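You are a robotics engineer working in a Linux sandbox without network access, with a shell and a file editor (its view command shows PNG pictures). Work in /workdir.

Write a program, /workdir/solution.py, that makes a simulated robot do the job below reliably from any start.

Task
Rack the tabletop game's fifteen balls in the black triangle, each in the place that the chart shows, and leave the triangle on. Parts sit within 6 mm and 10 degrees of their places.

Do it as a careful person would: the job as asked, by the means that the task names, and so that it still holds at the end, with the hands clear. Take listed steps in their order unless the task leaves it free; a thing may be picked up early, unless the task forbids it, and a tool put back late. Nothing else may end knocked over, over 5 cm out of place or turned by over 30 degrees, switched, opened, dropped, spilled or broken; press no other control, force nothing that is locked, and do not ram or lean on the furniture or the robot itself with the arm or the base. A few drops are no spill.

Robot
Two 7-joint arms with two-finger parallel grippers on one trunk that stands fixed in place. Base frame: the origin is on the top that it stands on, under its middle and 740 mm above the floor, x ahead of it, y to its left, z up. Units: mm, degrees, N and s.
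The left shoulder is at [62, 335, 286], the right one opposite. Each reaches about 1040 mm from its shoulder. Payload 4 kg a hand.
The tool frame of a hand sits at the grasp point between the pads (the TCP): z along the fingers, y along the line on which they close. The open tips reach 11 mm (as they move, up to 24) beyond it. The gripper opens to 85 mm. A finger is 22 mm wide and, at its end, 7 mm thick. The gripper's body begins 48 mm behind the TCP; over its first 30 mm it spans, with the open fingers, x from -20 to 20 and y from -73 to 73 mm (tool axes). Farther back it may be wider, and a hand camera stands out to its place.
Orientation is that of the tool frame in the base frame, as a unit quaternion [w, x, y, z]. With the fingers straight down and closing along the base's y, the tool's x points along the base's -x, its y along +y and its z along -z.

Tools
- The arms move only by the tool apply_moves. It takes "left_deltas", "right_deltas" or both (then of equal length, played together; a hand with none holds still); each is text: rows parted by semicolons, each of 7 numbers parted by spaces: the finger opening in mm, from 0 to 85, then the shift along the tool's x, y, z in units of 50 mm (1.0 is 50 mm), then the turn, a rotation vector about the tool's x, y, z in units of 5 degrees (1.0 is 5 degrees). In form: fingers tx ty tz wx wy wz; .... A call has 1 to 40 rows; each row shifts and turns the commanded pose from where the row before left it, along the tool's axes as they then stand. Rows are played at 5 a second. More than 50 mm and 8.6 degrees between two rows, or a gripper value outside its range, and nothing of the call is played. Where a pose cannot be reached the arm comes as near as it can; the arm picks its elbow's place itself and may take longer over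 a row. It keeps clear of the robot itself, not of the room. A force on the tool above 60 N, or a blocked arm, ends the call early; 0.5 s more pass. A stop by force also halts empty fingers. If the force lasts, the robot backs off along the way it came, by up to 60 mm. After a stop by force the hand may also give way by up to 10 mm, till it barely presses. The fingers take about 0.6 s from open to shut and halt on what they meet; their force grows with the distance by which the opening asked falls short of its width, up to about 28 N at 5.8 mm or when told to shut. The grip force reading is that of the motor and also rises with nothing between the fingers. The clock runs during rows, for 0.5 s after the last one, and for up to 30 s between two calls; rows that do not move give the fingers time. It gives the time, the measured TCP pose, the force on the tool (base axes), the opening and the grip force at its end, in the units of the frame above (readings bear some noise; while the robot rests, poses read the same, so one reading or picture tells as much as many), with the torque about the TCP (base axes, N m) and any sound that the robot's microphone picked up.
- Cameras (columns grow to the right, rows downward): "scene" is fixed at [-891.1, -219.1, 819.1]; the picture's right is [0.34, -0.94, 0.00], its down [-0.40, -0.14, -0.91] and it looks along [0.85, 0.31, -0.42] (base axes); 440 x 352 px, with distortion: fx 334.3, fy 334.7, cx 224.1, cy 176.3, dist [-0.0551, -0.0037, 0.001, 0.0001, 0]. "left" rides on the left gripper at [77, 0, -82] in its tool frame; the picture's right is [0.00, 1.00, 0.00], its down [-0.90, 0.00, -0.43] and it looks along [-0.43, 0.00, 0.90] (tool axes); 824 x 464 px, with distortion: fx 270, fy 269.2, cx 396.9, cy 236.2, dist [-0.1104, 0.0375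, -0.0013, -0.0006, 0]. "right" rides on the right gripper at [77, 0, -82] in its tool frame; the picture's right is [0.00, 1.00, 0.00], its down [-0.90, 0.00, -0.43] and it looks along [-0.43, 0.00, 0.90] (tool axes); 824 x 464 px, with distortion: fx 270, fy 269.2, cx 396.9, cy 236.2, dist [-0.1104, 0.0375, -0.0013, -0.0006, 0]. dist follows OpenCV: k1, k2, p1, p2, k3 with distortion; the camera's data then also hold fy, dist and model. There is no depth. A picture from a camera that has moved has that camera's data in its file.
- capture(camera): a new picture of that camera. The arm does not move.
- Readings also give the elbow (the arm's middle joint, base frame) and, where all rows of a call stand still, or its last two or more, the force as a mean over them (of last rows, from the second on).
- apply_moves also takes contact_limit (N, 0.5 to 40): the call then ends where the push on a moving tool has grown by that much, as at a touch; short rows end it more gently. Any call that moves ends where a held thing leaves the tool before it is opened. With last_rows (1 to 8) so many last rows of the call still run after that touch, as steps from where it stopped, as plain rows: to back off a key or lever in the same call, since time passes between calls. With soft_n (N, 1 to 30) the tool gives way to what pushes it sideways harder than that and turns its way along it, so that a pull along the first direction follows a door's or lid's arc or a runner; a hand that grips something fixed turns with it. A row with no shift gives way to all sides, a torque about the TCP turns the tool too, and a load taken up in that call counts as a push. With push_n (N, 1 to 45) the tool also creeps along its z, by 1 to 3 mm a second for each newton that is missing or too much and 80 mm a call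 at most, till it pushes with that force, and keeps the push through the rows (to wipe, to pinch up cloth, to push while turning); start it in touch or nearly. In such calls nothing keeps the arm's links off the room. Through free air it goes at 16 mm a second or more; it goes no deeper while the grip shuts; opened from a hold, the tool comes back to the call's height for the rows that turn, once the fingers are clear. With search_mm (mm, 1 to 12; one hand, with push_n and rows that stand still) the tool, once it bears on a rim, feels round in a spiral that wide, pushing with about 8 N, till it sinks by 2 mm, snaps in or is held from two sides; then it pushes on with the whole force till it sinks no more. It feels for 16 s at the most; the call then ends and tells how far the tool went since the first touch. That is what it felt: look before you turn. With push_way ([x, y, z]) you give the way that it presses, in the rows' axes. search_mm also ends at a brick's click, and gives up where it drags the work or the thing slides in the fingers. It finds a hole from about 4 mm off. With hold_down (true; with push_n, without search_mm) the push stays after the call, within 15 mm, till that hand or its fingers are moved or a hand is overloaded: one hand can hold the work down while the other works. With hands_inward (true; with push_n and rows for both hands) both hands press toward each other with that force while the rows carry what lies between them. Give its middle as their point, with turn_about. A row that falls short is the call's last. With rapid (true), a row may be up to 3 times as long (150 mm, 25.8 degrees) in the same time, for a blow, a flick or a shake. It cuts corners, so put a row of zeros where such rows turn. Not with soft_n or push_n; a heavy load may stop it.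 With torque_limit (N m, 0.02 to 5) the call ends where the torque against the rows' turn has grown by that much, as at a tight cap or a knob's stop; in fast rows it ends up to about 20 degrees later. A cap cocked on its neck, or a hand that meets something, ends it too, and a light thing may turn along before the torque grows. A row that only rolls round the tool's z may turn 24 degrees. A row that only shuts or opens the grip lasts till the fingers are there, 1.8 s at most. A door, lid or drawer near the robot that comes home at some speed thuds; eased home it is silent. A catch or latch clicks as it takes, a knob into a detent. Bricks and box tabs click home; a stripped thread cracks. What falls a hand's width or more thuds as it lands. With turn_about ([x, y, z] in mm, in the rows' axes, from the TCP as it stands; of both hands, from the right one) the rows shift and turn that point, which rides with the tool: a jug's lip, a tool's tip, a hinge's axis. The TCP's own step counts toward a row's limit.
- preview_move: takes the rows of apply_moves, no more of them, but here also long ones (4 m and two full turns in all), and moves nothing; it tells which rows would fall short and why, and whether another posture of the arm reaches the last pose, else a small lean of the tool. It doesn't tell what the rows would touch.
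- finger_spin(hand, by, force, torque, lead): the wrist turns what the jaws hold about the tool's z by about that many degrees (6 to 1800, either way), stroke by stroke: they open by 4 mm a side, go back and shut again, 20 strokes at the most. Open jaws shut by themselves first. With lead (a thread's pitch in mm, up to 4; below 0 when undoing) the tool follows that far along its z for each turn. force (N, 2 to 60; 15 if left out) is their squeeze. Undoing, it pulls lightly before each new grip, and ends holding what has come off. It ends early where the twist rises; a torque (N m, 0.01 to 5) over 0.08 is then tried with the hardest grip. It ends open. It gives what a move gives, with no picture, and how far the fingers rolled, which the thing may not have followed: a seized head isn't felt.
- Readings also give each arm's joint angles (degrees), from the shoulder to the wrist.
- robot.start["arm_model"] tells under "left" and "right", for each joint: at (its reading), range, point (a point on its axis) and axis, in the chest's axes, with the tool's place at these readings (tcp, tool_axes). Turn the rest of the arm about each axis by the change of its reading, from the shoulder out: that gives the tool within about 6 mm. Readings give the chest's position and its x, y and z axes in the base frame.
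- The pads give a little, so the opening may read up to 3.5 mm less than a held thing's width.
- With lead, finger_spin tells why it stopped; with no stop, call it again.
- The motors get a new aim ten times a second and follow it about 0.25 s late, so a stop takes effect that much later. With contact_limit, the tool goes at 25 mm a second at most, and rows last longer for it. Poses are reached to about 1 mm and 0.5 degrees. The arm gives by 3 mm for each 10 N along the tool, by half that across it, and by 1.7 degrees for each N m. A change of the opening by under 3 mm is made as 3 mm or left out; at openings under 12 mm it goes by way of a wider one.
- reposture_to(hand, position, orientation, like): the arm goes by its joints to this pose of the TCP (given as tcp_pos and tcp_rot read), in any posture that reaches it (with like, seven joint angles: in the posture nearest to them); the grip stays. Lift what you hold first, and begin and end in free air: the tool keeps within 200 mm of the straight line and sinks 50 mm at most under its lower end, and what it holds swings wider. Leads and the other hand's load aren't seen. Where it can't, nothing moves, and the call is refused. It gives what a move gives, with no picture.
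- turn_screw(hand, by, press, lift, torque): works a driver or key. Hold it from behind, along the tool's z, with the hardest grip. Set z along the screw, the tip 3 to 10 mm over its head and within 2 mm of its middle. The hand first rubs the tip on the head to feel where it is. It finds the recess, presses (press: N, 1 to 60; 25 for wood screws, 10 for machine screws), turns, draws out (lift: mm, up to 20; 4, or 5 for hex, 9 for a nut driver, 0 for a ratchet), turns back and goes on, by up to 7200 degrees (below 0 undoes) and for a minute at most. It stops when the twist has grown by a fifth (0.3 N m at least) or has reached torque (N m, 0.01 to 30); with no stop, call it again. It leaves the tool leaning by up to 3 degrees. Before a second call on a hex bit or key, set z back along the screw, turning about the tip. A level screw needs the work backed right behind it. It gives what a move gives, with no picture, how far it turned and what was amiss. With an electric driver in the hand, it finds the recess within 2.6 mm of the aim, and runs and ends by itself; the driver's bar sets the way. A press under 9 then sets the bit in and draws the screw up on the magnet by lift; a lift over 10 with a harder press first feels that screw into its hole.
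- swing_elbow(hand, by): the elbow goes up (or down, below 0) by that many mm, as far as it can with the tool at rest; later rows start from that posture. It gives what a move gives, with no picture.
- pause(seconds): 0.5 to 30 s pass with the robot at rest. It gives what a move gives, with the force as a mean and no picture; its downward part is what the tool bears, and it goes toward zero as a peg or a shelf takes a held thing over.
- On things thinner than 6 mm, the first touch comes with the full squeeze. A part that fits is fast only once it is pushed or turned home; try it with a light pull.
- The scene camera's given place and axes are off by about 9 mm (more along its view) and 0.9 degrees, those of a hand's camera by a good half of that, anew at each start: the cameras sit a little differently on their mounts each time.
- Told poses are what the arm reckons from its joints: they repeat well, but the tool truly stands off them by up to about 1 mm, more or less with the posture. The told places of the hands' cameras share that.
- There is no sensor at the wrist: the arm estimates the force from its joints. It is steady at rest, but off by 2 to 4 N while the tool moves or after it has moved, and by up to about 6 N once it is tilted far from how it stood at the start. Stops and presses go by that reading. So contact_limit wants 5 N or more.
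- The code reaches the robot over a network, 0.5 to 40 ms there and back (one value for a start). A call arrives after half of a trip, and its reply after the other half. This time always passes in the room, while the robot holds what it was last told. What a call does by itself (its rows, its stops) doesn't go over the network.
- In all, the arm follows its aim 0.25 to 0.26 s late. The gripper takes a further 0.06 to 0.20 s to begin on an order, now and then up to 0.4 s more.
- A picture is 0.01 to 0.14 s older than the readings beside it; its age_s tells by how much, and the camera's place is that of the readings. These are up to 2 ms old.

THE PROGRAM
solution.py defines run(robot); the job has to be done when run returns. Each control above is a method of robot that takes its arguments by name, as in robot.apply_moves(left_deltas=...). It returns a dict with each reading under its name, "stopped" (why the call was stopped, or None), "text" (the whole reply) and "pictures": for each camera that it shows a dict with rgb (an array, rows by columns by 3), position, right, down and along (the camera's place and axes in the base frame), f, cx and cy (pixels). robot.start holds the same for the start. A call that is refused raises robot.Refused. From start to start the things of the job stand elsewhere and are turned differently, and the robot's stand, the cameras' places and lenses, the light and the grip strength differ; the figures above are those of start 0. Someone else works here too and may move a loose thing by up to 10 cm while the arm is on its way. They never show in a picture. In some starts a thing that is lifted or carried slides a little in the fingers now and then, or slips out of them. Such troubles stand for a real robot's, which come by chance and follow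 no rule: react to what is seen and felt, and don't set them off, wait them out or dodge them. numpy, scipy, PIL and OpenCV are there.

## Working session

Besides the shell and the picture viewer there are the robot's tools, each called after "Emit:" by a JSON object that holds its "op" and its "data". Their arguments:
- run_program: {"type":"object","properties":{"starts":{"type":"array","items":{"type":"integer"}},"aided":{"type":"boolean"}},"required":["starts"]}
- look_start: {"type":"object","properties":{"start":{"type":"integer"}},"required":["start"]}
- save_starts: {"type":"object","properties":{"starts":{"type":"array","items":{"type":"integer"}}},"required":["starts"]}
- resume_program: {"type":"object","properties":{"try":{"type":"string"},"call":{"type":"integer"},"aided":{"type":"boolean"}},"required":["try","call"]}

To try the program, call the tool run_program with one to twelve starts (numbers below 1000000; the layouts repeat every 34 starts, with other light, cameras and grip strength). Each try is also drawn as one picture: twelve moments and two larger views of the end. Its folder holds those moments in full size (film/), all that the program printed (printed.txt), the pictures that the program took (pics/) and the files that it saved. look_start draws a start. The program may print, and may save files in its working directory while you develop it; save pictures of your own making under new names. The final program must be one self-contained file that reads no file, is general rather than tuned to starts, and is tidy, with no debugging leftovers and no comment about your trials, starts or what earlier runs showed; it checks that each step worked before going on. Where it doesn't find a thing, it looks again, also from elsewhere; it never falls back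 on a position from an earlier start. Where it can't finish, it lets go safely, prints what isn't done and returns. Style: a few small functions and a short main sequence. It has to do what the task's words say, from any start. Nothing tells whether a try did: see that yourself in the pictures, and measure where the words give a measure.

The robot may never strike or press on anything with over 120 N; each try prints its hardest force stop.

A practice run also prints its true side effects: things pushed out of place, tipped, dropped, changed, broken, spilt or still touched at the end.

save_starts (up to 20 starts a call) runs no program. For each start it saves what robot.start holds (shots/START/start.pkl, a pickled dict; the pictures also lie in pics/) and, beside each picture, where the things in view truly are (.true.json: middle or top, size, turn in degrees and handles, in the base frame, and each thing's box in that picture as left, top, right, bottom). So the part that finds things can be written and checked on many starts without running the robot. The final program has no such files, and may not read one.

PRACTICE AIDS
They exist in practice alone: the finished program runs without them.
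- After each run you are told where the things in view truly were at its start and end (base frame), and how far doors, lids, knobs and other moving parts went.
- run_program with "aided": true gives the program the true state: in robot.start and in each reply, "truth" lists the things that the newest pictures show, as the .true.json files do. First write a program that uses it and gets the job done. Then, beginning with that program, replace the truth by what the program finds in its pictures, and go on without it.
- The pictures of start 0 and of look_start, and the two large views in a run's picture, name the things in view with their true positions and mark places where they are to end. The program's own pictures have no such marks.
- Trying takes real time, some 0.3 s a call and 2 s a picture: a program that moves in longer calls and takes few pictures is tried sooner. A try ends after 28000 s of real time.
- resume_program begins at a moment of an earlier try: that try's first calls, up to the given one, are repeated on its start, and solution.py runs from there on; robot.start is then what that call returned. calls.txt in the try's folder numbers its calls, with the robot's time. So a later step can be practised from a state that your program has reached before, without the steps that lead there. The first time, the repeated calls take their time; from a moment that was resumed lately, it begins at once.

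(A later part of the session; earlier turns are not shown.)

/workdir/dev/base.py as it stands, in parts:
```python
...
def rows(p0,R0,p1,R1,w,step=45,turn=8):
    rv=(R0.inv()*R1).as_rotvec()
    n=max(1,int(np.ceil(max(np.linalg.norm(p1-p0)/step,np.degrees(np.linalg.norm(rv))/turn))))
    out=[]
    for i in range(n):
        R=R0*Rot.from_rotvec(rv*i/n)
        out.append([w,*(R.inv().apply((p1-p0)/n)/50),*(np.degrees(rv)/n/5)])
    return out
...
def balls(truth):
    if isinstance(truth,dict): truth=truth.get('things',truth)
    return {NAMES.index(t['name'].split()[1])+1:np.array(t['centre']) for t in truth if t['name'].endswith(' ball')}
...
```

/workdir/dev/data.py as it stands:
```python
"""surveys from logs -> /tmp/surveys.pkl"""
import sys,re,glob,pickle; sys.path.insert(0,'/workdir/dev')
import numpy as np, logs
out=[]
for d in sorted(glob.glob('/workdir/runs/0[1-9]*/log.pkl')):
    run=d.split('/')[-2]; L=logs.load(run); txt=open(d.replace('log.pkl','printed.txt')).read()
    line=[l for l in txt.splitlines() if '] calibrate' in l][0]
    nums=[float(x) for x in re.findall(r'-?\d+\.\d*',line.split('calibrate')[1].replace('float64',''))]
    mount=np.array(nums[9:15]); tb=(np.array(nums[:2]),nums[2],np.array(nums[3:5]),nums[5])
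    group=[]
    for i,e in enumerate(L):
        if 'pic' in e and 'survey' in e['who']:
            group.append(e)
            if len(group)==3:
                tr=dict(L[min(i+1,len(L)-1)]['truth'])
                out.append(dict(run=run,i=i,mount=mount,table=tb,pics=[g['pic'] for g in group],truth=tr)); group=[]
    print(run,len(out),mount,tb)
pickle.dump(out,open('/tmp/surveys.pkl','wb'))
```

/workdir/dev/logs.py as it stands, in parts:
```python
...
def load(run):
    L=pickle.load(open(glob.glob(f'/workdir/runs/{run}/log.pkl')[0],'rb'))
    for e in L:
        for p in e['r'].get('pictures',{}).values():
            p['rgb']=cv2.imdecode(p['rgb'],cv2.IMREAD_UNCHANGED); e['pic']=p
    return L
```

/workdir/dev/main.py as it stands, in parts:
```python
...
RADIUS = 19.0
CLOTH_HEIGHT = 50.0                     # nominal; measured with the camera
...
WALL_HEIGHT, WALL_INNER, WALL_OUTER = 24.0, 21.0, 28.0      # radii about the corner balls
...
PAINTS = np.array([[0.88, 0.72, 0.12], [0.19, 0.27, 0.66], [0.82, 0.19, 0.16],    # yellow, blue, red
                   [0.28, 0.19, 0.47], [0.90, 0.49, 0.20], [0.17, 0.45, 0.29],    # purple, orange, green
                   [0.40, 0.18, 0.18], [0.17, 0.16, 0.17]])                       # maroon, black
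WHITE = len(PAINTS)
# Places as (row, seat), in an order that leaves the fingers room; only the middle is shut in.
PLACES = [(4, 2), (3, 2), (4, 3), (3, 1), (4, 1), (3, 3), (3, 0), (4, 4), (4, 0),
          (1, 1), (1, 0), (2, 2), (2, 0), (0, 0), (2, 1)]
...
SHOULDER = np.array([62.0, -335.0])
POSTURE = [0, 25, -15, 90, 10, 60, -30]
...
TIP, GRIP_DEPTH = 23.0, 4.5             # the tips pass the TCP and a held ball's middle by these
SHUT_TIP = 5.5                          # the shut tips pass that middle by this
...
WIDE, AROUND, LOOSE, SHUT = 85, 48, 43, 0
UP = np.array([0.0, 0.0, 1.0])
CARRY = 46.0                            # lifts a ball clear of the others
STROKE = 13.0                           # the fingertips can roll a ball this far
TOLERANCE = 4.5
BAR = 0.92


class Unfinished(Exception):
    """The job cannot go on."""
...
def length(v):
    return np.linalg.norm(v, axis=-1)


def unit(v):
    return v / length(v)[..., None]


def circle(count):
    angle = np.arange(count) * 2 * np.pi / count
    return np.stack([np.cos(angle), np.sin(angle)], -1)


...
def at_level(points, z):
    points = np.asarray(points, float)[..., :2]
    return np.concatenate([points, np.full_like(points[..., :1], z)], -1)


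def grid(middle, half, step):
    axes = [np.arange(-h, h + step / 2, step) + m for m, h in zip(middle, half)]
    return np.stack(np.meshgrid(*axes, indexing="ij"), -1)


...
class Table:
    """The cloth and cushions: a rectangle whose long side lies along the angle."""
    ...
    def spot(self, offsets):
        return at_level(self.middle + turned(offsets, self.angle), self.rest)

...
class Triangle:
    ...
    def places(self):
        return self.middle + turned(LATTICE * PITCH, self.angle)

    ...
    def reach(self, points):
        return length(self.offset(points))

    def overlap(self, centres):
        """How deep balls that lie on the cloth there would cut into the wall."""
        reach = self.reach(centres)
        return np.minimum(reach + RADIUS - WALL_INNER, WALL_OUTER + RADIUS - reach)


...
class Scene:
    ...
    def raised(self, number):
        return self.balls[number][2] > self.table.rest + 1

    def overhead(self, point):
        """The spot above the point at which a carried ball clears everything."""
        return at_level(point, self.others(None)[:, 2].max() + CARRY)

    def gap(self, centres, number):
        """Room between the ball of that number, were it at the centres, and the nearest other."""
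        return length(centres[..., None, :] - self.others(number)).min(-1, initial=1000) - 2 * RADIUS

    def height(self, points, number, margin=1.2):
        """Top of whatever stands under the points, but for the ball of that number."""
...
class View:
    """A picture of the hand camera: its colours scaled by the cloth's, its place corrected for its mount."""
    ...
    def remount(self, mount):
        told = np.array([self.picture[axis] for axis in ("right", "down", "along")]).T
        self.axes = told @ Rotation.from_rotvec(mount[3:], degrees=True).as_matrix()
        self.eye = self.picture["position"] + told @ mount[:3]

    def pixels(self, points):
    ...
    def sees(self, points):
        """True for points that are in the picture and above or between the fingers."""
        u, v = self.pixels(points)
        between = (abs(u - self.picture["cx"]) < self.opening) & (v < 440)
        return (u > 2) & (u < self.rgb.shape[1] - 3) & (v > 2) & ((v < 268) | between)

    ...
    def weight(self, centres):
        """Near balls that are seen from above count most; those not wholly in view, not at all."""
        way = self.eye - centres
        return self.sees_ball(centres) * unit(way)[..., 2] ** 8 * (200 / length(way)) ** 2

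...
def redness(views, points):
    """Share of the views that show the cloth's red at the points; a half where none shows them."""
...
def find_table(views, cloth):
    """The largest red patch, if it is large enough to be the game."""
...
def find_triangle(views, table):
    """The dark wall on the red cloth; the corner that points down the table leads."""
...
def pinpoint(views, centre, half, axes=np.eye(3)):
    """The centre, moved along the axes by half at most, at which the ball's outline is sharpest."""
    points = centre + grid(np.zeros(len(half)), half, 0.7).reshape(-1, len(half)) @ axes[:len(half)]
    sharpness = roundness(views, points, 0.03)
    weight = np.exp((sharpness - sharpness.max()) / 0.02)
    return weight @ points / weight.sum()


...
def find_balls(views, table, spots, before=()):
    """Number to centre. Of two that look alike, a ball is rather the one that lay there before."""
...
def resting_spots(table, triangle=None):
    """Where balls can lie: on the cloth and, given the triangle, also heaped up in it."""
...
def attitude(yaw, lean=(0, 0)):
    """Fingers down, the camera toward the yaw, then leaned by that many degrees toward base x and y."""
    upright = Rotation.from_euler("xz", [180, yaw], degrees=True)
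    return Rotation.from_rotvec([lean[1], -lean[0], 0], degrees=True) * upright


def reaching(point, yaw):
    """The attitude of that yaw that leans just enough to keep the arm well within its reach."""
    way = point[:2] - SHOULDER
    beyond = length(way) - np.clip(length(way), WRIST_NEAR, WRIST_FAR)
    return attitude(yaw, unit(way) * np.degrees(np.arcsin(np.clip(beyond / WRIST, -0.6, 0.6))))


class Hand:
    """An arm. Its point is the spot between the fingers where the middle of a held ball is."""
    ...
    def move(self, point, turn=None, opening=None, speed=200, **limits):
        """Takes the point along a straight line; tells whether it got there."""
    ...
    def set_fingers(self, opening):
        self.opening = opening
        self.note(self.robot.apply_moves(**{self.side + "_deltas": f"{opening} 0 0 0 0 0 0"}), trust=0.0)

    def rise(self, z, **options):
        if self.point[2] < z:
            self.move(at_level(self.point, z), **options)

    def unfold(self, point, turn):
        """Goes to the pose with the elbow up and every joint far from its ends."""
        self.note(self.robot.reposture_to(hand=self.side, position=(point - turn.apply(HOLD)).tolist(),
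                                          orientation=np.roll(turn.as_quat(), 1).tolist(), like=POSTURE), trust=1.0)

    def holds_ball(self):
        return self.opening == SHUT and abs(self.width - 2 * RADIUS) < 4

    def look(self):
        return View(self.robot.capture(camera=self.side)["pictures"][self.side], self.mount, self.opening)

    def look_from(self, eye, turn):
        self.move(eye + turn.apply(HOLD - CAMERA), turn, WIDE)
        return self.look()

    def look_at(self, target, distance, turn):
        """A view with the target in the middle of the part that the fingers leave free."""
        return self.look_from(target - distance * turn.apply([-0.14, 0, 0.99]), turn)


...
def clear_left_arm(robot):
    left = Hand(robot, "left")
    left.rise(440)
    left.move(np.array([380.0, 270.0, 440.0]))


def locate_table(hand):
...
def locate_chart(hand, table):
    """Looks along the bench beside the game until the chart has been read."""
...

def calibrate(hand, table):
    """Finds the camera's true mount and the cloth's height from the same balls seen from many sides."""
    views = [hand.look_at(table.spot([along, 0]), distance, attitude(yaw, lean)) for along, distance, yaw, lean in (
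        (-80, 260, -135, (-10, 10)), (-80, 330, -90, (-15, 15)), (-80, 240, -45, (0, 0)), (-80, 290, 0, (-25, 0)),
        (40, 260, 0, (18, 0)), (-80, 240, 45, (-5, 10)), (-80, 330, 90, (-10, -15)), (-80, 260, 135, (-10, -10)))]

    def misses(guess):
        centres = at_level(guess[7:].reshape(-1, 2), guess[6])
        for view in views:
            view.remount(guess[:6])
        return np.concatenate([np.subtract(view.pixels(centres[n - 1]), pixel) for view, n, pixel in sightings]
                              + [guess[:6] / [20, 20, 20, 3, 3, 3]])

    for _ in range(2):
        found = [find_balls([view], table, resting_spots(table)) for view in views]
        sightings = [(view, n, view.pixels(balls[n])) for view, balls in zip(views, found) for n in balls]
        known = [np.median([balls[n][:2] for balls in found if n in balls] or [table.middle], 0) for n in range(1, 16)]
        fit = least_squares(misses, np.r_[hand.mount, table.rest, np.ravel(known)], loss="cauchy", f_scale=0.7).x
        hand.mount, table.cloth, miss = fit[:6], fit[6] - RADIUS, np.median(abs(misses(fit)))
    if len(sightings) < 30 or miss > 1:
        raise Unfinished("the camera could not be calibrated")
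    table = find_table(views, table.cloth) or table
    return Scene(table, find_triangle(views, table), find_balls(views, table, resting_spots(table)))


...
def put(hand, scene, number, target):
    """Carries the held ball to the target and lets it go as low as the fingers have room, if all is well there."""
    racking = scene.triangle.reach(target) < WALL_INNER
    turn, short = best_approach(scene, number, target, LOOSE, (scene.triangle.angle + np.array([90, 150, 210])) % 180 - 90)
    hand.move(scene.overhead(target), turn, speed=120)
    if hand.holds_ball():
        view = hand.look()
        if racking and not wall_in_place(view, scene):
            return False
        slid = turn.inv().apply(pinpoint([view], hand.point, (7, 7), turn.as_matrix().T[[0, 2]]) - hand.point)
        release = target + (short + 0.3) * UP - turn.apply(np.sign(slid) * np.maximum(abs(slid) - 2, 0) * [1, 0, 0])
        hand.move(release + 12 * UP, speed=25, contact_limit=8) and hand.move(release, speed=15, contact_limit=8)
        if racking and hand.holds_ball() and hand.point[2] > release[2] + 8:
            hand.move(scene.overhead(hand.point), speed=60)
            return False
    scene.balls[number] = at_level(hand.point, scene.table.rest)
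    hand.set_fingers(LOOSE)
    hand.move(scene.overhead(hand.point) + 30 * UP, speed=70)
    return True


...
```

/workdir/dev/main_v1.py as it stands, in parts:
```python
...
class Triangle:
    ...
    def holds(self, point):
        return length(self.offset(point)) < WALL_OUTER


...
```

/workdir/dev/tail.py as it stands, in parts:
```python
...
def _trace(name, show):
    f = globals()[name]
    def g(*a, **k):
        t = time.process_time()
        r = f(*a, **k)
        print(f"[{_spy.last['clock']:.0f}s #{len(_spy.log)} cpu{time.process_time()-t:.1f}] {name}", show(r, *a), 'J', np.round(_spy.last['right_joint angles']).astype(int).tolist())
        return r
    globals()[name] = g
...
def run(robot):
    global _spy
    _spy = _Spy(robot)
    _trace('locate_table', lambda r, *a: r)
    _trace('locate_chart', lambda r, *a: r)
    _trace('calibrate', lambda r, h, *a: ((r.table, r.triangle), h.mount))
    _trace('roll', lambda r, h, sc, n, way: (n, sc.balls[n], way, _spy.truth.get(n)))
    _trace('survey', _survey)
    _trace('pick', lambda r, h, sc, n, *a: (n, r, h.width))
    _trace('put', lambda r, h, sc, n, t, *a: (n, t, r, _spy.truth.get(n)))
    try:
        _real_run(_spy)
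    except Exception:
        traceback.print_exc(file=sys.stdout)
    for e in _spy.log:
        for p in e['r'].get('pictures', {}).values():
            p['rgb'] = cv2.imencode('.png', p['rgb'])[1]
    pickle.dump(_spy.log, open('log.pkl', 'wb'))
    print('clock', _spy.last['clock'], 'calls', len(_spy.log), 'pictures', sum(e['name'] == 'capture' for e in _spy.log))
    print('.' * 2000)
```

View /workdir/start0/pics/000_right.png

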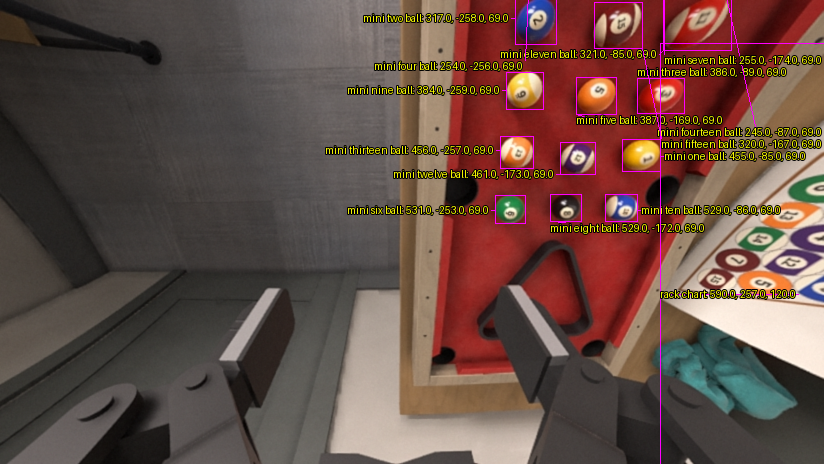

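```bash
cd /workdir && ls start0 start0/pics shots | head -40; python - <<'E'
import json,glob
f=sorted(glob.glob('/workdir/shots/0/pics/*right*.true.json'))
print(f); d=json.load(open(f[0])); print(json.dumps(d)[:1500])
import pickle
L=pickle.load(open('/workdir/runs/011_start16/log.pkl','rb'))
for e in L[::-1]:
    if e['r'].get('truth'):
        for x in e['r']['truth']: print(x)
        break
E
```

```text
shots:
0
1
10
11
12
13
14
15
16
17
18
19
2
20
21
22
23
24
25
26
27
28
29
3
30
31
32
33
4
5
6
7
8
9

start0:
pics

start0/pics:
['/workdir/shots/0/pics/000_right.true.json']
{"time_s": 0.0, "things": [{"name": "mini one ball", "centre": [455.0, -85.0, 69.0], "size": [38.0, 38.0, 38.0], "yaw": 26.0, "tilt": 73, "foot_top_z": [45.0, 93.0], "box": [622, 139, 660, 171]}, {"name": "mini nine ball", "centre": [384.0, -259.0, 69.0], "size": [38.0, 38.0, 38.0], "yaw": 32.0, "tilt": 53, "foot_top_z": [42.0, 96.0], "box": [506, 72, 543, 109]}, {"name": "mini two ball", "centre": [317.0, -258.0, 69.0], "size": [38.0, 38.0, 38.0], "yaw": 34.0, "tilt": 71, "foot_top_z": [45.0, 93.0], "box": [515, -2, 556, 44]}, {"name": "mini three ball", "centre": [386.0, -89.0, 69.0], "size": [38.0, 38.0, 38.0], "yaw": -9.0, "tilt": 60, "foot_top_z": [43.0, 95.0], "box": [637, 78, 684, 113]}, {"name": "mini eight ball", "centre": [529.0, -172.0, 69.0], "size": [38.0, 38.0, 38.0], "yaw": 17.0, "tilt": 66, "foot_top_z": [44.0, 94.0], "box": [550, 194, 581, 221]}, {"name": "mini ten ball", "centre": [529.0, -86.0, 69.0], "size": [38.0, 38.0, 38.0], "yaw": -3.0, "tilt": 67, "foot_top_z": [44.0, 94.0], "box": [605, 194, 637, 221]}, {"name": "mini eleven ball", "centre": [321.0, -85.0, 69.0], "size": [38.0, 38.0, 38.0], "yaw": -4.0, "tilt": 60, "foot_top_z": [43.0, 95.0], "box": [663, -5, 731, 50]},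 {"name": "mini four ball", "centre": [254.0, -256.0, 69.0], "size": [38.0, 38.0, 38.0], "yaw": 5.0, "tilt": 54, "foot_top_z": [42.0, 96.0], "box": [529, -64, 575, -30]}, {"name": "mini twelve ball", "centre": [461.0, -173.0, 69.0], "size": [38.0, 38.0, 38.0], "yaw": -18.0, "tilt": 56,
{'name': 'mini one ball', 'centre': [661.0, -165.0, 69.0], 'size': [38.0, 38.0, 38.0], 'yaw': 26.0, 'tilt': 74, 'foot_top_z': [45.0, 93.0]}
{'name': 'mini nine ball', 'centre': [694.0, -184.0, 69.0], 'size': [38.0, 38.0, 38.0], 'yaw': 92.0, 'tilt': 55, 'foot_top_z': [42.0, 96.0]}
{'name': 'mini two ball', 'centre': [694.0, -145.0, 69.0], 'size': [38.0, 38.0, 38.0], 'yaw': -25.0, 'tilt': 75, 'foot_top_z': [45.0, 93.0]}
{'name': 'mini three ball', 'centre': [726.0, -204.0, 69.0], 'size': [38.0, 38.0, 38.0], 'yaw': -8.0, 'tilt': 57, 'foot_top_z': [41.0, 97.0]}
{'name': 'mini eight ball', 'centre': [727.0, -165.0, 69.0], 'size': [38.0, 38.0, 38.0], 'yaw': 18.0, 'tilt': 65, 'foot_top_z': [42.0, 96.0]}
{'name': 'mini ten ball', 'centre': [728.0, -125.0, 69.0], 'size': [38.0, 38.0, 38.0], 'yaw': -3.0, 'tilt': 66, 'foot_top_z': [44.0, 94.0]}
{'name': 'mini eleven ball', 'centre': [762.0, -221.0, 69.0], 'size': [38.0, 38.0, 38.0], 'yaw': 57.0, 'tilt': 59, 'foot_top_z': [43.0, 96.0]}
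{'name': 'mini four ball', 'centre': [761.0, -183.0, 69.0], 'size': [38.0, 38.0, 38.0], 'yaw': 64.0, 'tilt': 52, 'foot_top_z': [38.0, 100.0]}
{'name': 'mini twelve ball', 'centre': [763.0, -145.0, 69.0], 'size': [38.0, 38.0, 38.0], 'yaw': -18.0, 'tilt': 53, 'foot_top_z': [42.0, 96.0]}
{'name': 'mini five ball', 'centre': [761.0, -107.0, 69.0], 'size': [38.0, 38.0, 38.0], 'yaw': -88.0, 'tilt': 52, 'foot_top_z': [41.0, 97.0]}
{'name': 'mini six ball', 'centre': [795.0, -241.0, 69.0], 'size': [38.0, 38.0, 38.0], 'yaw': -63.0, 'tilt': 71, 'foot_top_z': [44.0, 94.0]}
{'name': 'mini thirteen ball', 'centre': [796.0, -202.0, 69.0], 'size': [38.0, 38.0, 38.0], 'yaw': -77.0, 'tilt': 74, 'foot_top_z': [44.0, 94.0]}
{'name': 'mini fourteen ball', 'centre': [795.0, -164.0, 69.0], 'size': [38.0, 38.0, 38.0], 'yaw': -9.0, 'tilt': 57, 'foot_top_z': [40.0, 98.0]}
{'name': 'mini seven ball', 'centre': [796.0, -126.0, 69.0], 'size': [38.0, 38.0, 38.0], 'yaw': 59.0, 'tilt': 72, 'foot_top_z': [42.0, 96.0]}
{'name': 'mini fifteen ball', 'centre': [795.0, -87.0, 69.0], 'size': [38.0, 38.0, 38.0], 'yaw': 74.0, 'tilt': 67, 'foot_top_z': [41.0, 98.0]}
{'name': 'tabletop pool game', 'centre': [560.0, -165.0, 38.0], 'size': [760.0, 420.0, 76.0], 'yaw': 0.0, 'tilt': 0, 'foot_top_z': [0.0, 76.0]}
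```

```bash
cd /workdir/dev && cat > t21.py <<'E'
import sys,pickle; sys.path.insert(0,'/workdir/dev')
from main import *
S=pickle.load(open('/tmp/surveys.pkl','rb')); p0=S[-1]['pics'][0]
def view(eye,turn):
    p=dict(p0); p['position']=eye
    for k,a in (('right',[0,1,0]),('down',[-.9,0,-.43]),('along',[-.43,0,.9])): p[k]=turn.apply(unit(np.array(a,float)))
    return View(p,np.zeros(6))
tb=Table(np.array([510.,-165]),0,np.array([354.,182])); above=at_level([700,-165],tb.rest); rows=[]
for yaw,aside in ((0,0),(0,25),(45,-25),(-45,0)):
    vs=[view(o+[ahead,aside*s,h],attitude(yaw,(lean,0))) for o,ahead,s,h,lean in ((above,10,1,215,17),(above,-100,-1,280,17),(tb.spot([0,0]),-40,1,280,14),(tb.spot([0,0]),-180,-1,290,0))]
    pts=tb.spot(grid((0,0),tb.half-41,3)); W=np.max([v.weight(pts.reshape(-1,3)) for v in vs],0).reshape(pts.shape[:2])
    print(yaw,(W==0).mean().round(4),np.percentile(W,[1,10,50]).round(3))
    im=cv2.applyColorMap(np.uint8(np.clip(W,0,.6)/.6*255),cv2.COLORMAP_VIRIDIS); im[W==0]=(0,0,255); rows.append(cv2.copyMakeBorder(im[::-1,::-1],2,2,2,2,0))
cv2.imwrite('/tmp/cov.png',cv2.resize(np.hstack(rows),None,fx=2,fy=2,interpolation=0))
E
python t21.py
```

```text
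0 0.0 [0.095 0.162 0.313]
0 0.0 [0.075 0.142 0.321]
45 0.0578 [0.    0.119 0.32 ]
-45 0.0411 [0.    0.14  0.313]
```

View /tmp/cov.png

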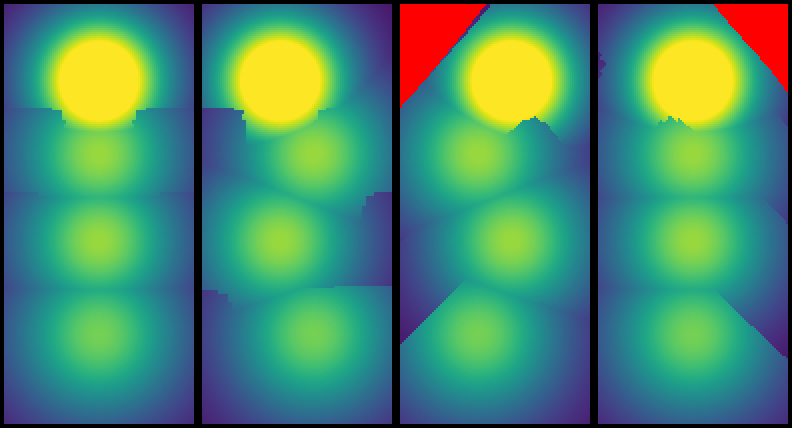

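```bash
cd /workdir/dev && cp main.py main_v2.py && python - <<'E'
s=open('main.py').read()
a=s.index('def calibrate(hand, table):')
s=s[:a]+'''def fit_mount(views, table, mount):
    """The mount and the cloth's height with which the views agree on the balls, or None if they do not."""
    found = [find_balls([view], table, resting_spots(table)) for view in views]
    sightings = [(view, n, view.pixels(balls[n])) for view, balls in zip(views, found) for n in balls]
    known = [np.median([balls[n][:2] for balls in found if n in balls] or [table.middle], 0) for n in range(1, 16)]

    def misses(guess):
        centres = at_level(guess[7:].reshape(-1, 2), guess[6])
        for view in views:
            view.remount(guess[:6])
        return np.concatenate([np.subtract(view.pixels(centres[n - 1]), pixel) for view, n, pixel in sightings]
                              + [guess[:6] / [20, 20, 20, 3, 3, 3]])

    fit = least_squares(misses, np.r_[mount, table.rest, np.ravel(known)], loss="cauchy", f_scale=0.7).x
    return fit[:6], fit[6] - RADIUS, len(sightings) >= 30 and np.median(abs(misses(fit))) < 1


def calibrate(hand, table):
    """Finds the camera's true mount and the cloth's height from the same balls seen from many sides."""
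    for aside in (0, -30, 30):
        views = [hand.look_at(table.spot([along, aside]), distance, attitude(yaw, lean))
                 for along, distance, yaw, lean in CALIBRATION_VIEWS]
        mount, cloth, _ = fit_mount(views, table, hand.mount)
        mount, cloth, agreed = fit_mount(views, replace(table, cloth=cloth), mount)
        if agreed:
            hand.mount, table = mount, find_table(views, cloth) or replace(table, cloth=cloth)
            return Scene(table, find_triangle(views, table), find_balls(views, table, resting_spots(table)))
    raise Unfinished("the camera could not be calibrated")


def look_over(hand, table, rack, aside):
    """Views from above that cover the whole cloth, the first one close over the rack."""
    eyes = [rack + [10, aside / 3, 215], rack + [-100, aside, 280],
            table.spot([-40, aside]) + 280 * UP, table.spot([-180, aside]) + 290 * UP]
    views = [hand.look_from(eye, attitude(aside / 5, (lean, 0))) for eye, lean in zip(eyes, (17, 17, 14, 0))]
    if abs(hand.joints[2] - POSTURE[2]) > 45:
        hand.unfold(at_level(SHOULDER + [350, 130], 300), attitude(0))
    return views


def survey(hand, scene):
    """Finds the table, the triangle and the balls anew, looking from elsewhere while something is missing."""
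    table, triangle, best = scene.table, scene.triangle, None
    for aside in (0, 60, -60, 20):
        rack = at_level(triangle.middle, table.rest) if triangle else table.spot([table.half[0] / 2, 0])
        views = look_over(hand, table, rack, aside)
        seen = find_table(views, table.cloth)
        table = seen if seen and length(seen.middle - table.middle) > 20 else table
        triangle = find_triangle(views, table)
        if triangle and length(triangle.middle - rack[:2]) < 40:
            now = Scene(table, triangle, find_balls(views, table, resting_spots(table, triangle), scene.balls))
            if len(now.balls) == 15 or any(map(now.raised, now.balls)):
                return now
            best = now if best is None or len(now.balls) >= len(best.balls) else best
    if best is None or not best.balls:
        raise Unfinished("the triangle and the balls were not found")
    return best


def best_approach(scene, number, centre, opening, yaws=range(-90, 91, 10)):
    """The attitude that lets the fingers come lowest round a ball there, and how far short they stay."""
    finger = np.array([[x, side * y, GRIP_DEPTH - back] for x in np.linspace(-11, 11, 9) for side in (-1, 1)
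                       for y in np.linspace(RADIUS, opening / 2 + 7, 5) for back in (0, 12)])

    def shortfall(yaw):
        points = centre + reaching(centre, yaw).apply(finger)
        return max(0.0, (scene.height(points, number) - points[:, 2]).max())

    yaw = min(yaws, key=lambda yaw: shortfall(yaw) + abs(yaw) / 100)
    return reaching(centre, yaw), shortfall(yaw)


def can_grip(scene, number):
    return best_approach(scene, number, scene.balls[number], AROUND + 2)[1] < 1


def pick(hand, scene, number):
    """Grips and lifts the ball after a last look at it; tells whether it is in the hand."""
    centre = scene.balls[number]
    turn, short = best_approach(scene, number, centre, AROUND + 2)
    hand.move(scene.overhead(centre) + 10 * UP, turn, AROUND)
    near = at_level(grid(centre[:2], (9, 9), 3).reshape(-1, 2), centre[2])
    seen = find_balls([hand.look()], replace(scene.table, cloth=centre[2] - RADIUS), near)
    seen = [ball for n, ball in seen.items() if n % 8 == number % 8 and length(ball - centre) < 6]
    if seen and hand.move(seen[0] + short * UP, speed=25, contact_limit=10):
        hand.set_fingers(SHUT)
        if not hand.holds_ball():
            hand.set_fingers(AROUND)
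    hand.move(scene.overhead(hand.point), speed=80)
    return hand.holds_ball()


def wall_in_place(view, scene):
    around = scene.triangle.middle + 115 * circle(90)
    offset = scene.triangle.offset(around)
    wall = around - offset + unit(offset) * (WALL_INNER + WALL_OUTER) / 2
    wall = at_level(wall, scene.table.cloth + WALL_HEIGHT)
    return np.mean(redness([view], wall)[view.sees(wall)] > 0.6) < 0.25


def slide_in_grip(hand, view):
    """How far the held ball has slid across the pads, beyond what the camera can be wrong by."""
    axes = hand.turn.as_matrix().T[[0, 2]]
    across = axes[0] @ (pinpoint([view], hand.point, (7, 7), axes) - hand.point)
    return axes[0] * (across - np.clip(across, -2, 2))


def put(hand, scene, number, target):
    """Lets the held ball go at the target, as low as the fingers have room; keeps it if the place is blocked."""
    racking = scene.triangle.reach(target) < WALL_INNER
    turn, short = best_approach(scene, number, target, LOOSE, (scene.triangle.angle + [90, 150, 210]) % 180 - 90)
    if hand.move(scene.overhead(target), turn, speed=120) and hand.holds_ball():
        view = hand.look()
        if racking and not wall_in_place(view, scene):
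            return
        release = target + (short + 0.3) * UP - slide_in_grip(hand, view)
        if hand.move(release + 12 * UP, speed=25, contact_limit=8):
            hand.move(release, speed=15, contact_limit=8)
    if hand.holds_ball() and hand.point[2] < target[2] + short + 8:
        scene.balls[number] = at_level(hand.point, scene.table.rest)
        hand.set_fingers(LOOSE)
    hand.move(scene.overhead(hand.point) + 30 * UP * (not hand.holds_ball()), speed=70)


def parking(scene, number):
    """The nearest spot on the open cloth with room all round."""
    spots = resting_spots(scene.table)
    room = np.min([scene.gap(spots, number), scene.table.room(spots) - 45, scene.triangle.reach(spots) - 55], 0)
    return spots[(np.minimum(room, 28) - length(spots - scene.balls[number]) / 100).argmax()]


def carry(hand, scene, number, target=None):
    """Takes the ball to the target, or to the open cloth if there is none or it proves to be blocked."""
    if pick(hand, scene, number) and target is not None:
        put(hand, scene, number, target)
    if hand.holds_ball():
        put(hand, scene, number, parking(scene, number))
    let_go(hand)


def let_go(hand):
    """Sets down, where the hand is, a ball that it still holds."""
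    if hand.holds_ball():
        hand.move(at_level(hand.point, CLOTH_HEIGHT + RADIUS + 1), speed=25, contact_limit=8)
        hand.set_fingers(LOOSE)
        hand.rise(hand.point[2] + CARRY + 30, speed=70)


def roll(hand, scene, number, way):
    """Presses the ball down on the cloth with the shut fingertips and rolls it that way."""
    centre = at_level(scene.balls[number], scene.table.rest)
    turn = reaching(centre, (np.degrees(np.arctan2(way[1], way[0])) + 90) % 180 - 90)
    along = way - turn.apply(UP) * (turn.apply(UP) @ way)
    start = centre - turn.apply(UP) * (RADIUS + SHUT_TIP - 1.5) - along / 2
    hand.move(scene.overhead(start), turn, SHUT)
    if hand.move(start, speed=20, contact_limit=14):
        hand.move(start + way + along, speed=12, contact_limit=14)
    hand.move(scene.overhead(hand.point) + 30 * UP, speed=40)


def free_rolls(scene, number):
    """The ways that the ball can be rolled without shoving anything."""
    ways = at_level(np.concatenate([circle(36) * reach for reach in np.arange(3, STROKE + 1)]), 0)
    path = scene.balls[number] + ways[:, None] * np.linspace(0, 1, 5)[:, None]
    cut = np.maximum(-scene.gap(path, number), scene.triangle.overlap(path))
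    return ways[cut.max(1) <= np.maximum(cut[:, 0], 1.0)]


def tidy(hand, scene, targets, strays):
    """One step toward order among the balls that lie in the triangle but not in their places."""
    miss = {n: length((targets[n] - scene.balls[n])[:2]) for n in strays}
    top = max(strays, key=lambda n: scene.balls[n][2])
    if scene.raised(top):
        if can_grip(scene, top):
            return carry(hand, scene, top)
        return roll(hand, scene, top, np.zeros(3))
    far = [n for n in strays if miss[n] > 2 * STROKE and can_grip(scene, n)]
    if far:
        return carry(hand, scene, far[0])
    rolls = [(n, way) for n in strays for way in free_rolls(scene, n)]
    gains = [miss[n] - length(targets[n] - scene.balls[n] - way) for n, way in rolls]
    if max(gains, default=0) > 2.5:
        return roll(hand, scene, *rolls[np.argmax(gains)])
    free = [n for n in strays + list(reversed(targets)) if scene.in_triangle(n) and can_grip(scene, n)]
    if not free:
        raise Unfinished(f"balls {strays} are shut in at wrong places")
    return carry(hand, scene, free[0])


def fetch(hand, scene, number, target):
    """Racks the ball, unless a neighbour has to make way for the fingers first."""
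    neighbours = [n for n, centre in scene.balls.items() if length(centre - scene.balls[number]) < 3 * RADIUS
                  and not scene.in_triangle(n) and can_grip(scene, n)]
    if neighbours and number not in neighbours:
        carry(hand, scene, neighbours[0])
    else:
        carry(hand, scene, number, target)


def rack_balls(hand, scene, chart):
    """Looks and does the next useful thing until every ball is seen in its place."""
    for steps_left in range(MOST_STEPS, -1, -1):
        scene = survey(hand, scene)
        targets = dict(zip(chart, at_level(scene.triangle.places(), scene.table.rest)))
        astray = [n for n in chart if n in scene.balls and length(scene.balls[n] - targets[n]) > TOLERANCE]
        strays = [n for n in astray if scene.in_triangle(n)]
        if not astray or not steps_left:
            break
        if strays:
            tidy(hand, scene, targets, strays)
        else:
            fetch(hand, scene, astray[0], targets[astray[0]])
    left = sorted(astray + [n for n in chart if n not in scene.balls])
    if left:
        raise Unfinished(f"balls {left} are not in their places")


def run(robot):
    hand = Hand(robot, "right")
    try:
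        clear_left_arm(robot)
        table = locate_table(hand)
        chart = locate_chart(hand, table)
        rack_balls(hand, calibrate(hand, table), chart)
        print("Done: all fifteen balls are in their places.")
    except (Unfinished, robot.Refused) as trouble:
        print("Not done:", trouble)
    let_go(hand)
    hand.rise(250)
'''
s=s.replace('''    """The mount and the cloth's height with which the views agree on the balls, or None if they do not."""''','''    """The mount and the cloth's height with which the views agree best on the balls, and whether they do."""''')
s=s.replace('''TOLERANCE = 4.5
BAR = 0.92
''','''TOLERANCE = 4.5                         # a ball that is seen farther from its place is put right
MOST_STEPS = 70
# (along the table, distance, yaw, lean)
CALIBRATION_VIEWS = [(-80, 260, -135, (-10, 10)), (-80, 330, -90, (-15, 15)), (-80, 240, -45, (0, 0)),
                     (-80, 290, 0, (-25, 0)), (40, 260, 0, (18, 0)), (-80, 240, 45, (-5, 10)),
                     (-80, 330, 90, (-10, -15)), (-80, 260, 135, (-10, -10))]
''')
s=s.replace('''WHITE = len(PAINTS)
''','''WHITE = len(PAINTS)
LEAST_LIKENESS = 0.92                   # roundness and ballness of a ball add up to more
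''').replace('- BAR','- LEAST_LIKENESS')
s=s.replace('''    def overhead(self, point):''','''    def in_triangle(self, number):
        return number in self.balls and self.triangle.reach(self.balls[number]) < WALL_OUTER + 5

    def overhead(self, point):''')
s=s.replace('(scene.triangle.angle + [90, 150, 210])','(scene.triangle.angle + np.array([90, 150, 210]))')
open('main.py','w').write(s)

t=open('tail.py').read()
t=t.replace("_trace('put', lambda r, h, sc, n, t, *a: (n, t, r, _spy.truth.get(n)))","""_trace('put', lambda r, h, sc, n, t, *a: (n, t, h.width, _spy.truth.get(n)))
    if '_inject' in globals(): _inject()""")
open('tail.py','w').write(t)
d=open('data.py').read()
d=d.replace("if len(group)==3:","if len(group)==(3 if run<'012' else 4):")
open('data.py','w').write(d)
E
cd /workdir && cat dev/main.py dev/tail.py > solution.py && python -c "import solution"
```

```text
(no output)
```

Emit:
{"op": "run_program", "data": {"starts": [15,17,18,19,20,21,22,23,24,25,28,31], "aided": true}}

```text
start 15: the program ran to its end; ended at 481 s after 329 calls; force stops 0; side effects: none; picture: runs/012_start15/film.png
truly, at the start (base frame, mm): mini one ball middle [455.0, -85.0, 69.0], turned 26.0 degrees; mini nine ball middle [384.0, -259.0, 69.0], turned 32.0 degrees; mini two ball middle [317.0, -258.0, 69.0], turned 34.0 degrees; mini three ball middle [386.0, -89.0, 69.0], turned -9.0 degrees; mini eight ball middle [529.0, -172.0, 69.0], turned 17.0 degrees; mini ten ball middle [529.0, -86.0, 69.0], turned -3.0 degrees; mini eleven ball middle [321.0, -85.0, 69.0], turned -4.0 degrees; mini four ball middle [254.0, -256.0, 69.0], turned 5.0 degrees; mini twelve ball middle [461.0, -173.0, 69.0], turned -18.0 degrees; mini five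 ball middle [387.0, -169.0, 69.0], turned -29.0 degrees; mini six ball middle [531.0, -253.0, 69.0], turned -3.0 degrees; mini thirteen ball middle [456.0, -257.0, 69.0], turned -17.0 degrees; mini fourteen ball middle [245.0, -87.0, 69.0], turned -9.0 degrees; mini seven ball middle [255.0, -174.0, 69.0], turned -1.0 degrees; mini fifteen ball middle [320.0, -167.0, 69.0], turned 15.0 degrees; rack chart middle [594.0, 220.0, 120.0], turned 2.0 degrees
truly, at the end (base frame, mm): mini one ball middle [612.0, -164.0, 69.0], turned 26.0 degrees; mini nine ball middle [644.0, -183.0, 69.0], turned 91.0 degrees; mini two ball middle [645.0, -144.0, 69.0], turned -25.0 degrees; mini three ball middle [678.0, -204.0, 69.0], turned -9.0 degrees; mini eight ball middle [679.0, -166.0, 69.0], turned 77.0 degrees; mini ten ball middle [678.0, -125.0, 69.0], turned -4.0 degrees; mini eleven ball middle [712.0, -223.0, 69.0], turned 56.0 degrees; mini four ball middle [712.0, -183.0, 69.0], turned 63.0 degrees; mini twelve ball middle [712.0, -145.0, 69.0], turned -18.0 degrees; mini five ball middle [711.0, -106.0, 69.0], turned -89.0 degrees; mini six ball middle [745.0, -242.0, 69.0], turned -63.0 degrees; mini thirteen ball middle [745.0, -203.0, 69.0], turned -77.0 degrees; mini fourteen ball middle [746.0, -165.0, 69.0], turned -10.0 degrees; mini seven ball middle [746.0, -126.0, 69.0], turned 57.0 degrees; mini fifteen ball middle [745.0, -87.0, 69.0], turned 75.0 degrees; tabletop pool game middle [510.0, -165.0, 38.0], turned 0.0 degrees
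53, -15, 50, 12, 78, 39]
[463s #317 cpu1.3] survey n=15 tri=[ 699.6 -164. ] 0.0 err mean [-1.   0.3  1.1] max 4.7 J [34, -5, -6, 117, 0, 68, -39]
[473s #321 cpu0.0] roll (8, array([ 675.5, -159.3,   70.1]), array([ 1.7, -4.7,  0. ]), array([ 679., -166.,   69.])) J [20, 53, 13, 50, -11, 78, -79]
[481s #329 cpu1.5] survey n=15 tri=[ 699.5 -164.1] 0.1 err mean [-0.8  0.1  1.1] max 2.3 J [32, -5, -7, 117, -1, 68, -39]
Done: all fifteen balls are in their places.
clock 481.0 calls 329 pictures 108
.............................................................................................................................................................................................................................................................................................................................................................................................................................................................................................................................................................................................................................................................................................................................................................................................................................................................................................................................................................................................................................................................................................................................................................................................................................................................................................................................................................................................................................................................................................................................................................................................................................................................................................................................................................................................................................................................................................................................................................................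...................................................................................................

start 17: the program ran to its end; ended at 470 s after 317 calls; force stops 0; side effects: none; picture: runs/012_start17/film.png
truly, at the start (base frame, mm): mini one ball middle [455.0, -85.0, 69.0], turned 26.0 degrees; mini nine ball middle [384.0, -259.0, 69.0], turned 32.0 degrees; mini two ball middle [317.0, -258.0, 69.0], turned 34.0 degrees; mini three ball middle [386.0, -89.0, 69.0], turned -9.0 degrees; mini eight ball middle [528.0, -173.0, 69.0], turned 17.0 degrees; mini ten ball middle [529.0, -86.0, 69.0], turned -4.0 degrees; mini eleven ball middle [321.0, -86.0, 69.0], turned -4.0 degrees; mini four ball middle [254.0, -256.0, 69.0], turned 5.0 degrees; mini twelve ball middle [461.0, -173.0, 69.0], turned -18.0 degrees; mini five ball middle [387.0, -169.0, 69.0], turned -29.0 degrees; mini six ball middle [531.0, -253.0, 69.0], turned -3.0 degrees; mini thirteen ball middle [456.0, -257.0, 69.0], turned -17.0 degrees; mini fourteen ball middle [245.0, -87.0, 69.0], turned -9.0 degrees; mini seven ball middle [255.0, -174.0, 69.0], turned -1.0 degrees; mini fifteen ball middle [320.0, -167.0, 69.0], turned 15.0 degrees; rack chart middle [600.0, 210.0, 120.0], turned -10.0 degrees
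truly, at the end (base frame, mm): mini one ball middle [611.0, -166.0, 69.0], turned 25.0 degrees; mini nine ball middle [643.0, -185.0, 69.0], turned 91.0 degrees; mini two ball middle [643.0, -146.0, 69.0], turned -30.0 degrees; mini three ball middle [678.0, -205.0, 69.0], turned -9.0 degrees; mini eight ball middle [676.0, -167.0, 69.0], turned 16.0 degrees; mini ten ball middle [678.0, -127.0, 69.0], turned -3.0 degrees; mini eleven ball middle [712.0, -224.0, 69.0], turned 57.0 degrees; mini twelve ball middle [711.0, -147.0, 69.0], turned -19.0 degrees; mini five ball middle [711.0, -109.0, 69.0], turned -89.0 degrees; mini six ball middle [745.0, -244.0, 69.0], turned -65.0 degrees; mini thirteen ball middle [745.0, -205.0, 69.0], turned -77.0 degrees; mini fifteen ball middle [744.0, -90.0, 69.0], turned 74.0 degrees; tabletop pool game middle [510.0, -165.0, 38.0], turned 0.0 degrees; rack chart middle [600.0, 210.0, 120.0], turned -10.0 degrees
vey n=15 tri=[ 699.9 -169. ] -0.5 err mean [-0.2 -2.6  0.2] max 3.1 J [34, -5, -5, 117, 0, 68, -39]
[455s #303 cpu0.1] pick (8, True, 38.0) J [21, 35, 4, 92, -4, 54, -15]
[464s #309 cpu0.0] put (8, array([ 677.6, -168.8,   69.2]), 43.7, array([ 676., -167.,   69.])) J [17, 52, 5, 51, -4, 77, -13]
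[470s #317 cpu1.5] survey n=15 tri=[ 699.9 -168.5] -0.4 err mean [-0.1 -2.5  0.2] max 3.4 J [40, -5, 0, 117, 0, 68, -40]
Done: all fifteen balls are in their places.
clock 469.8 calls 317 pictures 104
................................................................................................................................................................................................................................................................................................................................................................................................................................................................................................................................................................................................................................................................................................................................................................................................................................................................................................................................................................................................................................................................................................................................................................................................................................................................................................................................................................................................................................................................................................................................................................................................................................................................................................................................................................................................................................................................................................................................................................................................................................................................................

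start 18: the program ran to its end; ended at 460 s after 317 calls; force stops 0; side effects: none; picture: runs/012_start18/film.png
truly, at the start (base frame, mm): mini one ball middle [455.0, -85.0, 69.0], turned 26.0 degrees; mini nine ball middle [384.0, -259.0, 69.0], turned 32.0 degrees; mini two ball middle [317.0, -258.0, 69.0], turned 34.0 degrees; mini three ball middle [386.0, -89.0, 69.0], turned -9.0 degrees; mini eight ball middle [528.0, -173.0, 69.0], turned 17.0 degrees; mini ten ball middle [529.0, -86.0, 69.0], turned -4.0 degrees; mini eleven ball middle [321.0, -86.0, 69.0], turned -4.0 degrees; mini four ball middle [254.0, -256.0, 69.0], turned 5.0 degrees; mini twelve ball middle [461.0, -173.0, 69.0], turned -18.0 degrees; mini five ball middle [387.0, -169.0, 69.0], turned -29.0 degrees; mini six ball middle [531.0, -253.0, 69.0], turned -3.0 degrees; mini thirteen ball middle [456.0, -257.0, 69.0], turned -17.0 degrees; mini fourteen ball middle [245.0, -87.0, 69.0], turned -9.0 degrees; mini seven ball middle [255.0, -174.0, 69.0], turned -1.0 degrees; mini fifteen ball middle [320.0, -167.0, 69.0], turned 15.0 degrees; rack chart middle [583.0, 217.0, 120.0], turned 16.0 degrees
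truly, at the end (base frame, mm): mini one ball middle [611.0, -164.0, 69.0], turned 25.0 degrees; mini nine ball middle [644.0, -184.0, 69.0], turned 92.0 degrees; mini two ball middle [644.0, -145.0, 69.0], turned -26.0 degrees; mini three ball middle [677.0, -203.0, 69.0], turned -8.0 degrees; mini eight ball middle [677.0, -164.0, 69.0], turned 77.0 degrees; mini ten ball middle [678.0, -126.0, 69.0], turned -4.0 degrees; mini eleven ball middle [712.0, -222.0, 69.0], turned 56.0 degrees; mini four ball middle [713.0, -184.0, 69.0], turned 63.0 degrees; mini twelve ball middle [713.0, -145.0, 69.0], turned -18.0 degrees; mini five ball middle [712.0, -107.0, 69.0], turned -88.0 degrees; mini six ball middle [744.0, -243.0, 69.0], turned -63.0 degrees; mini thirteen ball middle [746.0, -204.0, 69.0], turned -77.0 degrees; mini fourteen ball middle [746.0, -165.0, 69.0], turned -9.0 degrees; mini seven ball middle [746.0, -126.0, 69.0], turned 58.0 degrees; mini fifteen ball middle [745.0, -88.0, 69.0], turned 75.0 degrees; tabletop pool game middle [510.0, -165.0, 38.0], turned 0.0 degrees
n=15 tri=[ 700.1 -164.4] -0.3 err mean [-0.4  0.5  1. ] max 1.6 J [29, -5, -10, 117, -1, 68, -39]
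[444s #303 cpu0.1] pick (8, True, 38.0) J [17, 35, -2, 92, 2, 54, -20]
[452s #309 cpu0.0] put (8, array([ 677.8, -164.3,   70. ]), 43.6, array([ 677., -164.,   69.])) J [9, 53, -16, 50, 13, 78, 38]
[460s #317 cpu1.2] survey n=15 tri=[ 700.1 -164.6] -0.2 err mean [-0.4  0.4  1. ] max 1.7 J [33, -5, -7, 117, -1, 68, -40]
Done: all fifteen balls are in their places.
clock 459.5 calls 317 pictures 104
...............................................................................................................................................................................................................................................................................................................................................................................................................................................................................................................................................................................................................................................................................................................................................................................................................................................................................................................................................................................................................................................................................................................................................................................................................................................................................................................................................................................................................................................................................................................................................................................................................................................................................................................................................................................................................................................................................................................................................................................................................................................................................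.

start 19: the program ran to its end; ended at 460 s after 317 calls; force stops 0; side effects: none; picture: runs/012_start19/film.png
truly, at the start (base frame, mm): mini one ball middle [455.0, -85.0, 69.0], turned 26.0 degrees; mini nine ball middle [384.0, -259.0, 69.0], turned 32.0 degrees; mini two ball middle [317.0, -258.0, 69.0], turned 34.0 degrees; mini three ball middle [386.0, -89.0, 69.0], turned -9.0 degrees; mini eight ball middle [529.0, -172.0, 69.0], turned 17.0 degrees; mini ten ball middle [529.0, -86.0, 69.0], turned -3.0 degrees; mini eleven ball middle [321.0, -85.0, 69.0], turned -4.0 degrees; mini four ball middle [254.0, -256.0, 69.0], turned 5.0 degrees; mini twelve ball middle [461.0, -173.0, 69.0], turned -18.0 degrees; mini five ball middle [387.0, -169.0, 69.0], turned -29.0 degrees; mini six ball middle [531.0, -253.0, 69.0], turned -3.0 degrees; mini thirteen ball middle [456.0, -257.0, 69.0], turned -17.0 degrees; mini fourteen ball middle [245.0, -87.0, 69.0], turned -9.0 degrees; mini seven ball middle [255.0, -174.0, 69.0], turned -1.0 degrees; mini fifteen ball middle [320.0, -167.0, 69.0], turned 15.0 degrees; rack chart middle [592.0, 212.0, 120.0], turned -19.0 degrees
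truly, at the end (base frame, mm): mini one ball middle [610.0, -165.0, 69.0], turned 26.0 degrees; mini nine ball middle [643.0, -185.0, 69.0], turned 92.0 degrees; mini two ball middle [644.0, -145.0, 69.0], turned -26.0 degrees; mini three ball middle [677.0, -204.0, 69.0], turned -9.0 degrees; mini eight ball middle [676.0, -165.0, 69.0], turned 17.0 degrees; mini ten ball middle [677.0, -126.0, 69.0], turned -3.0 degrees; mini eleven ball middle [712.0, -222.0, 69.0], turned 57.0 degrees; mini four ball middle [712.0, -184.0, 69.0], turned 63.0 degrees; mini twelve ball middle [712.0, -145.0, 69.0], turned -18.0 degrees; mini five ball middle [712.0, -107.0, 69.0], turned -89.0 degrees; mini six ball middle [745.0, -242.0, 69.0], turned -63.0 degrees; mini thirteen ball middle [745.0, -204.0, 69.0], turned -77.0 degrees; mini fourteen ball middle [745.0, -164.0, 69.0], turned -9.0 degrees; mini seven ball middle [745.0, -126.0, 69.0], turned 58.0 degrees; mini fifteen ball middle [745.0, -88.0, 69.0], turned 75.0 degrees; tabletop pool game middle [510.0, -165.0, 38.0], turned 0.0 degrees
.3] survey n=15 tri=[ 700.1 -164.9] 0.2 err mean [0.4 0.  0.4] max 1.1 J [34, -5, -5, 117, 0, 68, -40]
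[447s #303 cpu0.1] pick (8, True, 37.9) J [21, 35, 3, 92, -2, 54, -16]
[454s #309 cpu0.0] put (8, array([ 677.8, -165. ,   69.4]), 43.5, array([ 676., -165.,   69.])) J [16, 52, 4, 51, -3, 77, -13]
[460s #317 cpu1.2] survey n=15 tri=[ 700.2 -164.8] 0.2 err mean [0.5 0.  0.4] max 1.3 J [39, -5, -1, 117, 0, 68, -40]
Done: all fifteen balls are in their places.
clock 460.4 calls 317 pictures 104
................................................................................................................................................................................................................................................................................................................................................................................................................................................................................................................................................................................................................................................................................................................................................................................................................................................................................................................................................................................................................................................................................................................................................................................................................................................................................................................................................................................................................................................................................................................................................................................................................................................................................................................................................................................................................................................................................................................................................................................................................................................................................

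start 20: the program ran to its end; ended at 456 s after 317 calls; force stops 0; side effects: none; picture: runs/012_start20/film.png
truly, at the start (base frame, mm): mini one ball middle [455.0, -85.0, 69.0], turned 26.0 degrees; mini nine ball middle [384.0, -259.0, 69.0], turned 32.0 degrees; mini two ball middle [317.0, -258.0, 69.0], turned 34.0 degrees; mini three ball middle [386.0, -89.0, 69.0], turned -9.0 degrees; mini eight ball middle [529.0, -172.0, 69.0], turned 17.0 degrees; mini ten ball middle [529.0, -86.0, 69.0], turned -3.0 degrees; mini eleven ball middle [321.0, -85.0, 69.0], turned -4.0 degrees; mini four ball middle [254.0, -256.0, 69.0], turned 5.0 degrees; mini twelve ball middle [461.0, -173.0, 69.0], turned -18.0 degrees; mini five ball middle [387.0, -169.0, 69.0], turned -29.0 degrees; mini six ball middle [531.0, -253.0, 69.0], turned -3.0 degrees; mini thirteen ball middle [456.0, -257.0, 69.0], turned -17.0 degrees; mini fourteen ball middle [245.0, -87.0, 69.0], turned -9.0 degrees; mini seven ball middle [255.0, -174.0, 69.0], turned -1.0 degrees; mini fifteen ball middle [320.0, -167.0, 69.0], turned 15.0 degrees; rack chart middle [520.0, 258.0, 120.0], turned -9.0 degrees
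truly, at the end (base frame, mm): mini one ball middle [611.0, -165.0, 69.0], turned 26.0 degrees; mini nine ball middle [644.0, -184.0, 69.0], turned 90.0 degrees; mini two ball middle [644.0, -145.0, 69.0], turned -25.0 degrees; mini three ball middle [677.0, -203.0, 69.0], turned -9.0 degrees; mini eight ball middle [680.0, -164.0, 69.0], turned 17.0 degrees; mini ten ball middle [677.0, -125.0, 69.0], turned -4.0 degrees; mini eleven ball middle [712.0, -223.0, 69.0], turned 56.0 degrees; mini four ball middle [713.0, -184.0, 69.0], turned 63.0 degrees; mini twelve ball middle [712.0, -145.0, 69.0], turned -18.0 degrees; mini five ball middle [711.0, -106.0, 69.0], turned -88.0 degrees; mini six ball middle [745.0, -241.0, 69.0], turned -64.0 degrees; mini thirteen ball middle [746.0, -203.0, 69.0], turned -78.0 degrees; mini fourteen ball middle [746.0, -165.0, 69.0], turned -9.0 degrees; mini seven ball middle [746.0, -127.0, 69.0], turned 58.0 degrees; mini fifteen ball middle [744.0, -87.0, 69.0], turned 76.0 degrees; tabletop pool game middle [510.0, -165.0, 38.0], turned 0.0 degrees
ey n=15 tri=[ 700.3 -164.8] 0.2 err mean [-0.2 -0.1  0.8] max 1.6 J [29, -5, -10, 117, -1, 68, -38]
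[442s #303 cpu0.1] pick (8, True, 38.1) J [17, 35, -2, 91, 1, 54, -20]
[450s #309 cpu0.0] put (8, array([ 678. , -164.9,   69.8]), 43.2, array([ 680., -164.,   69.])) J [14, 52, -1, 51, 1, 77, -15]
[456s #317 cpu1.4] survey n=15 tri=[ 700.1 -164.6] 0.2 err mean [-0.4 -0.2  0.8] max 1.9 J [34, -5, -6, 117, 0, 68, -40]
Done: all fifteen balls are in their places.
clock 455.8 calls 317 pictures 104
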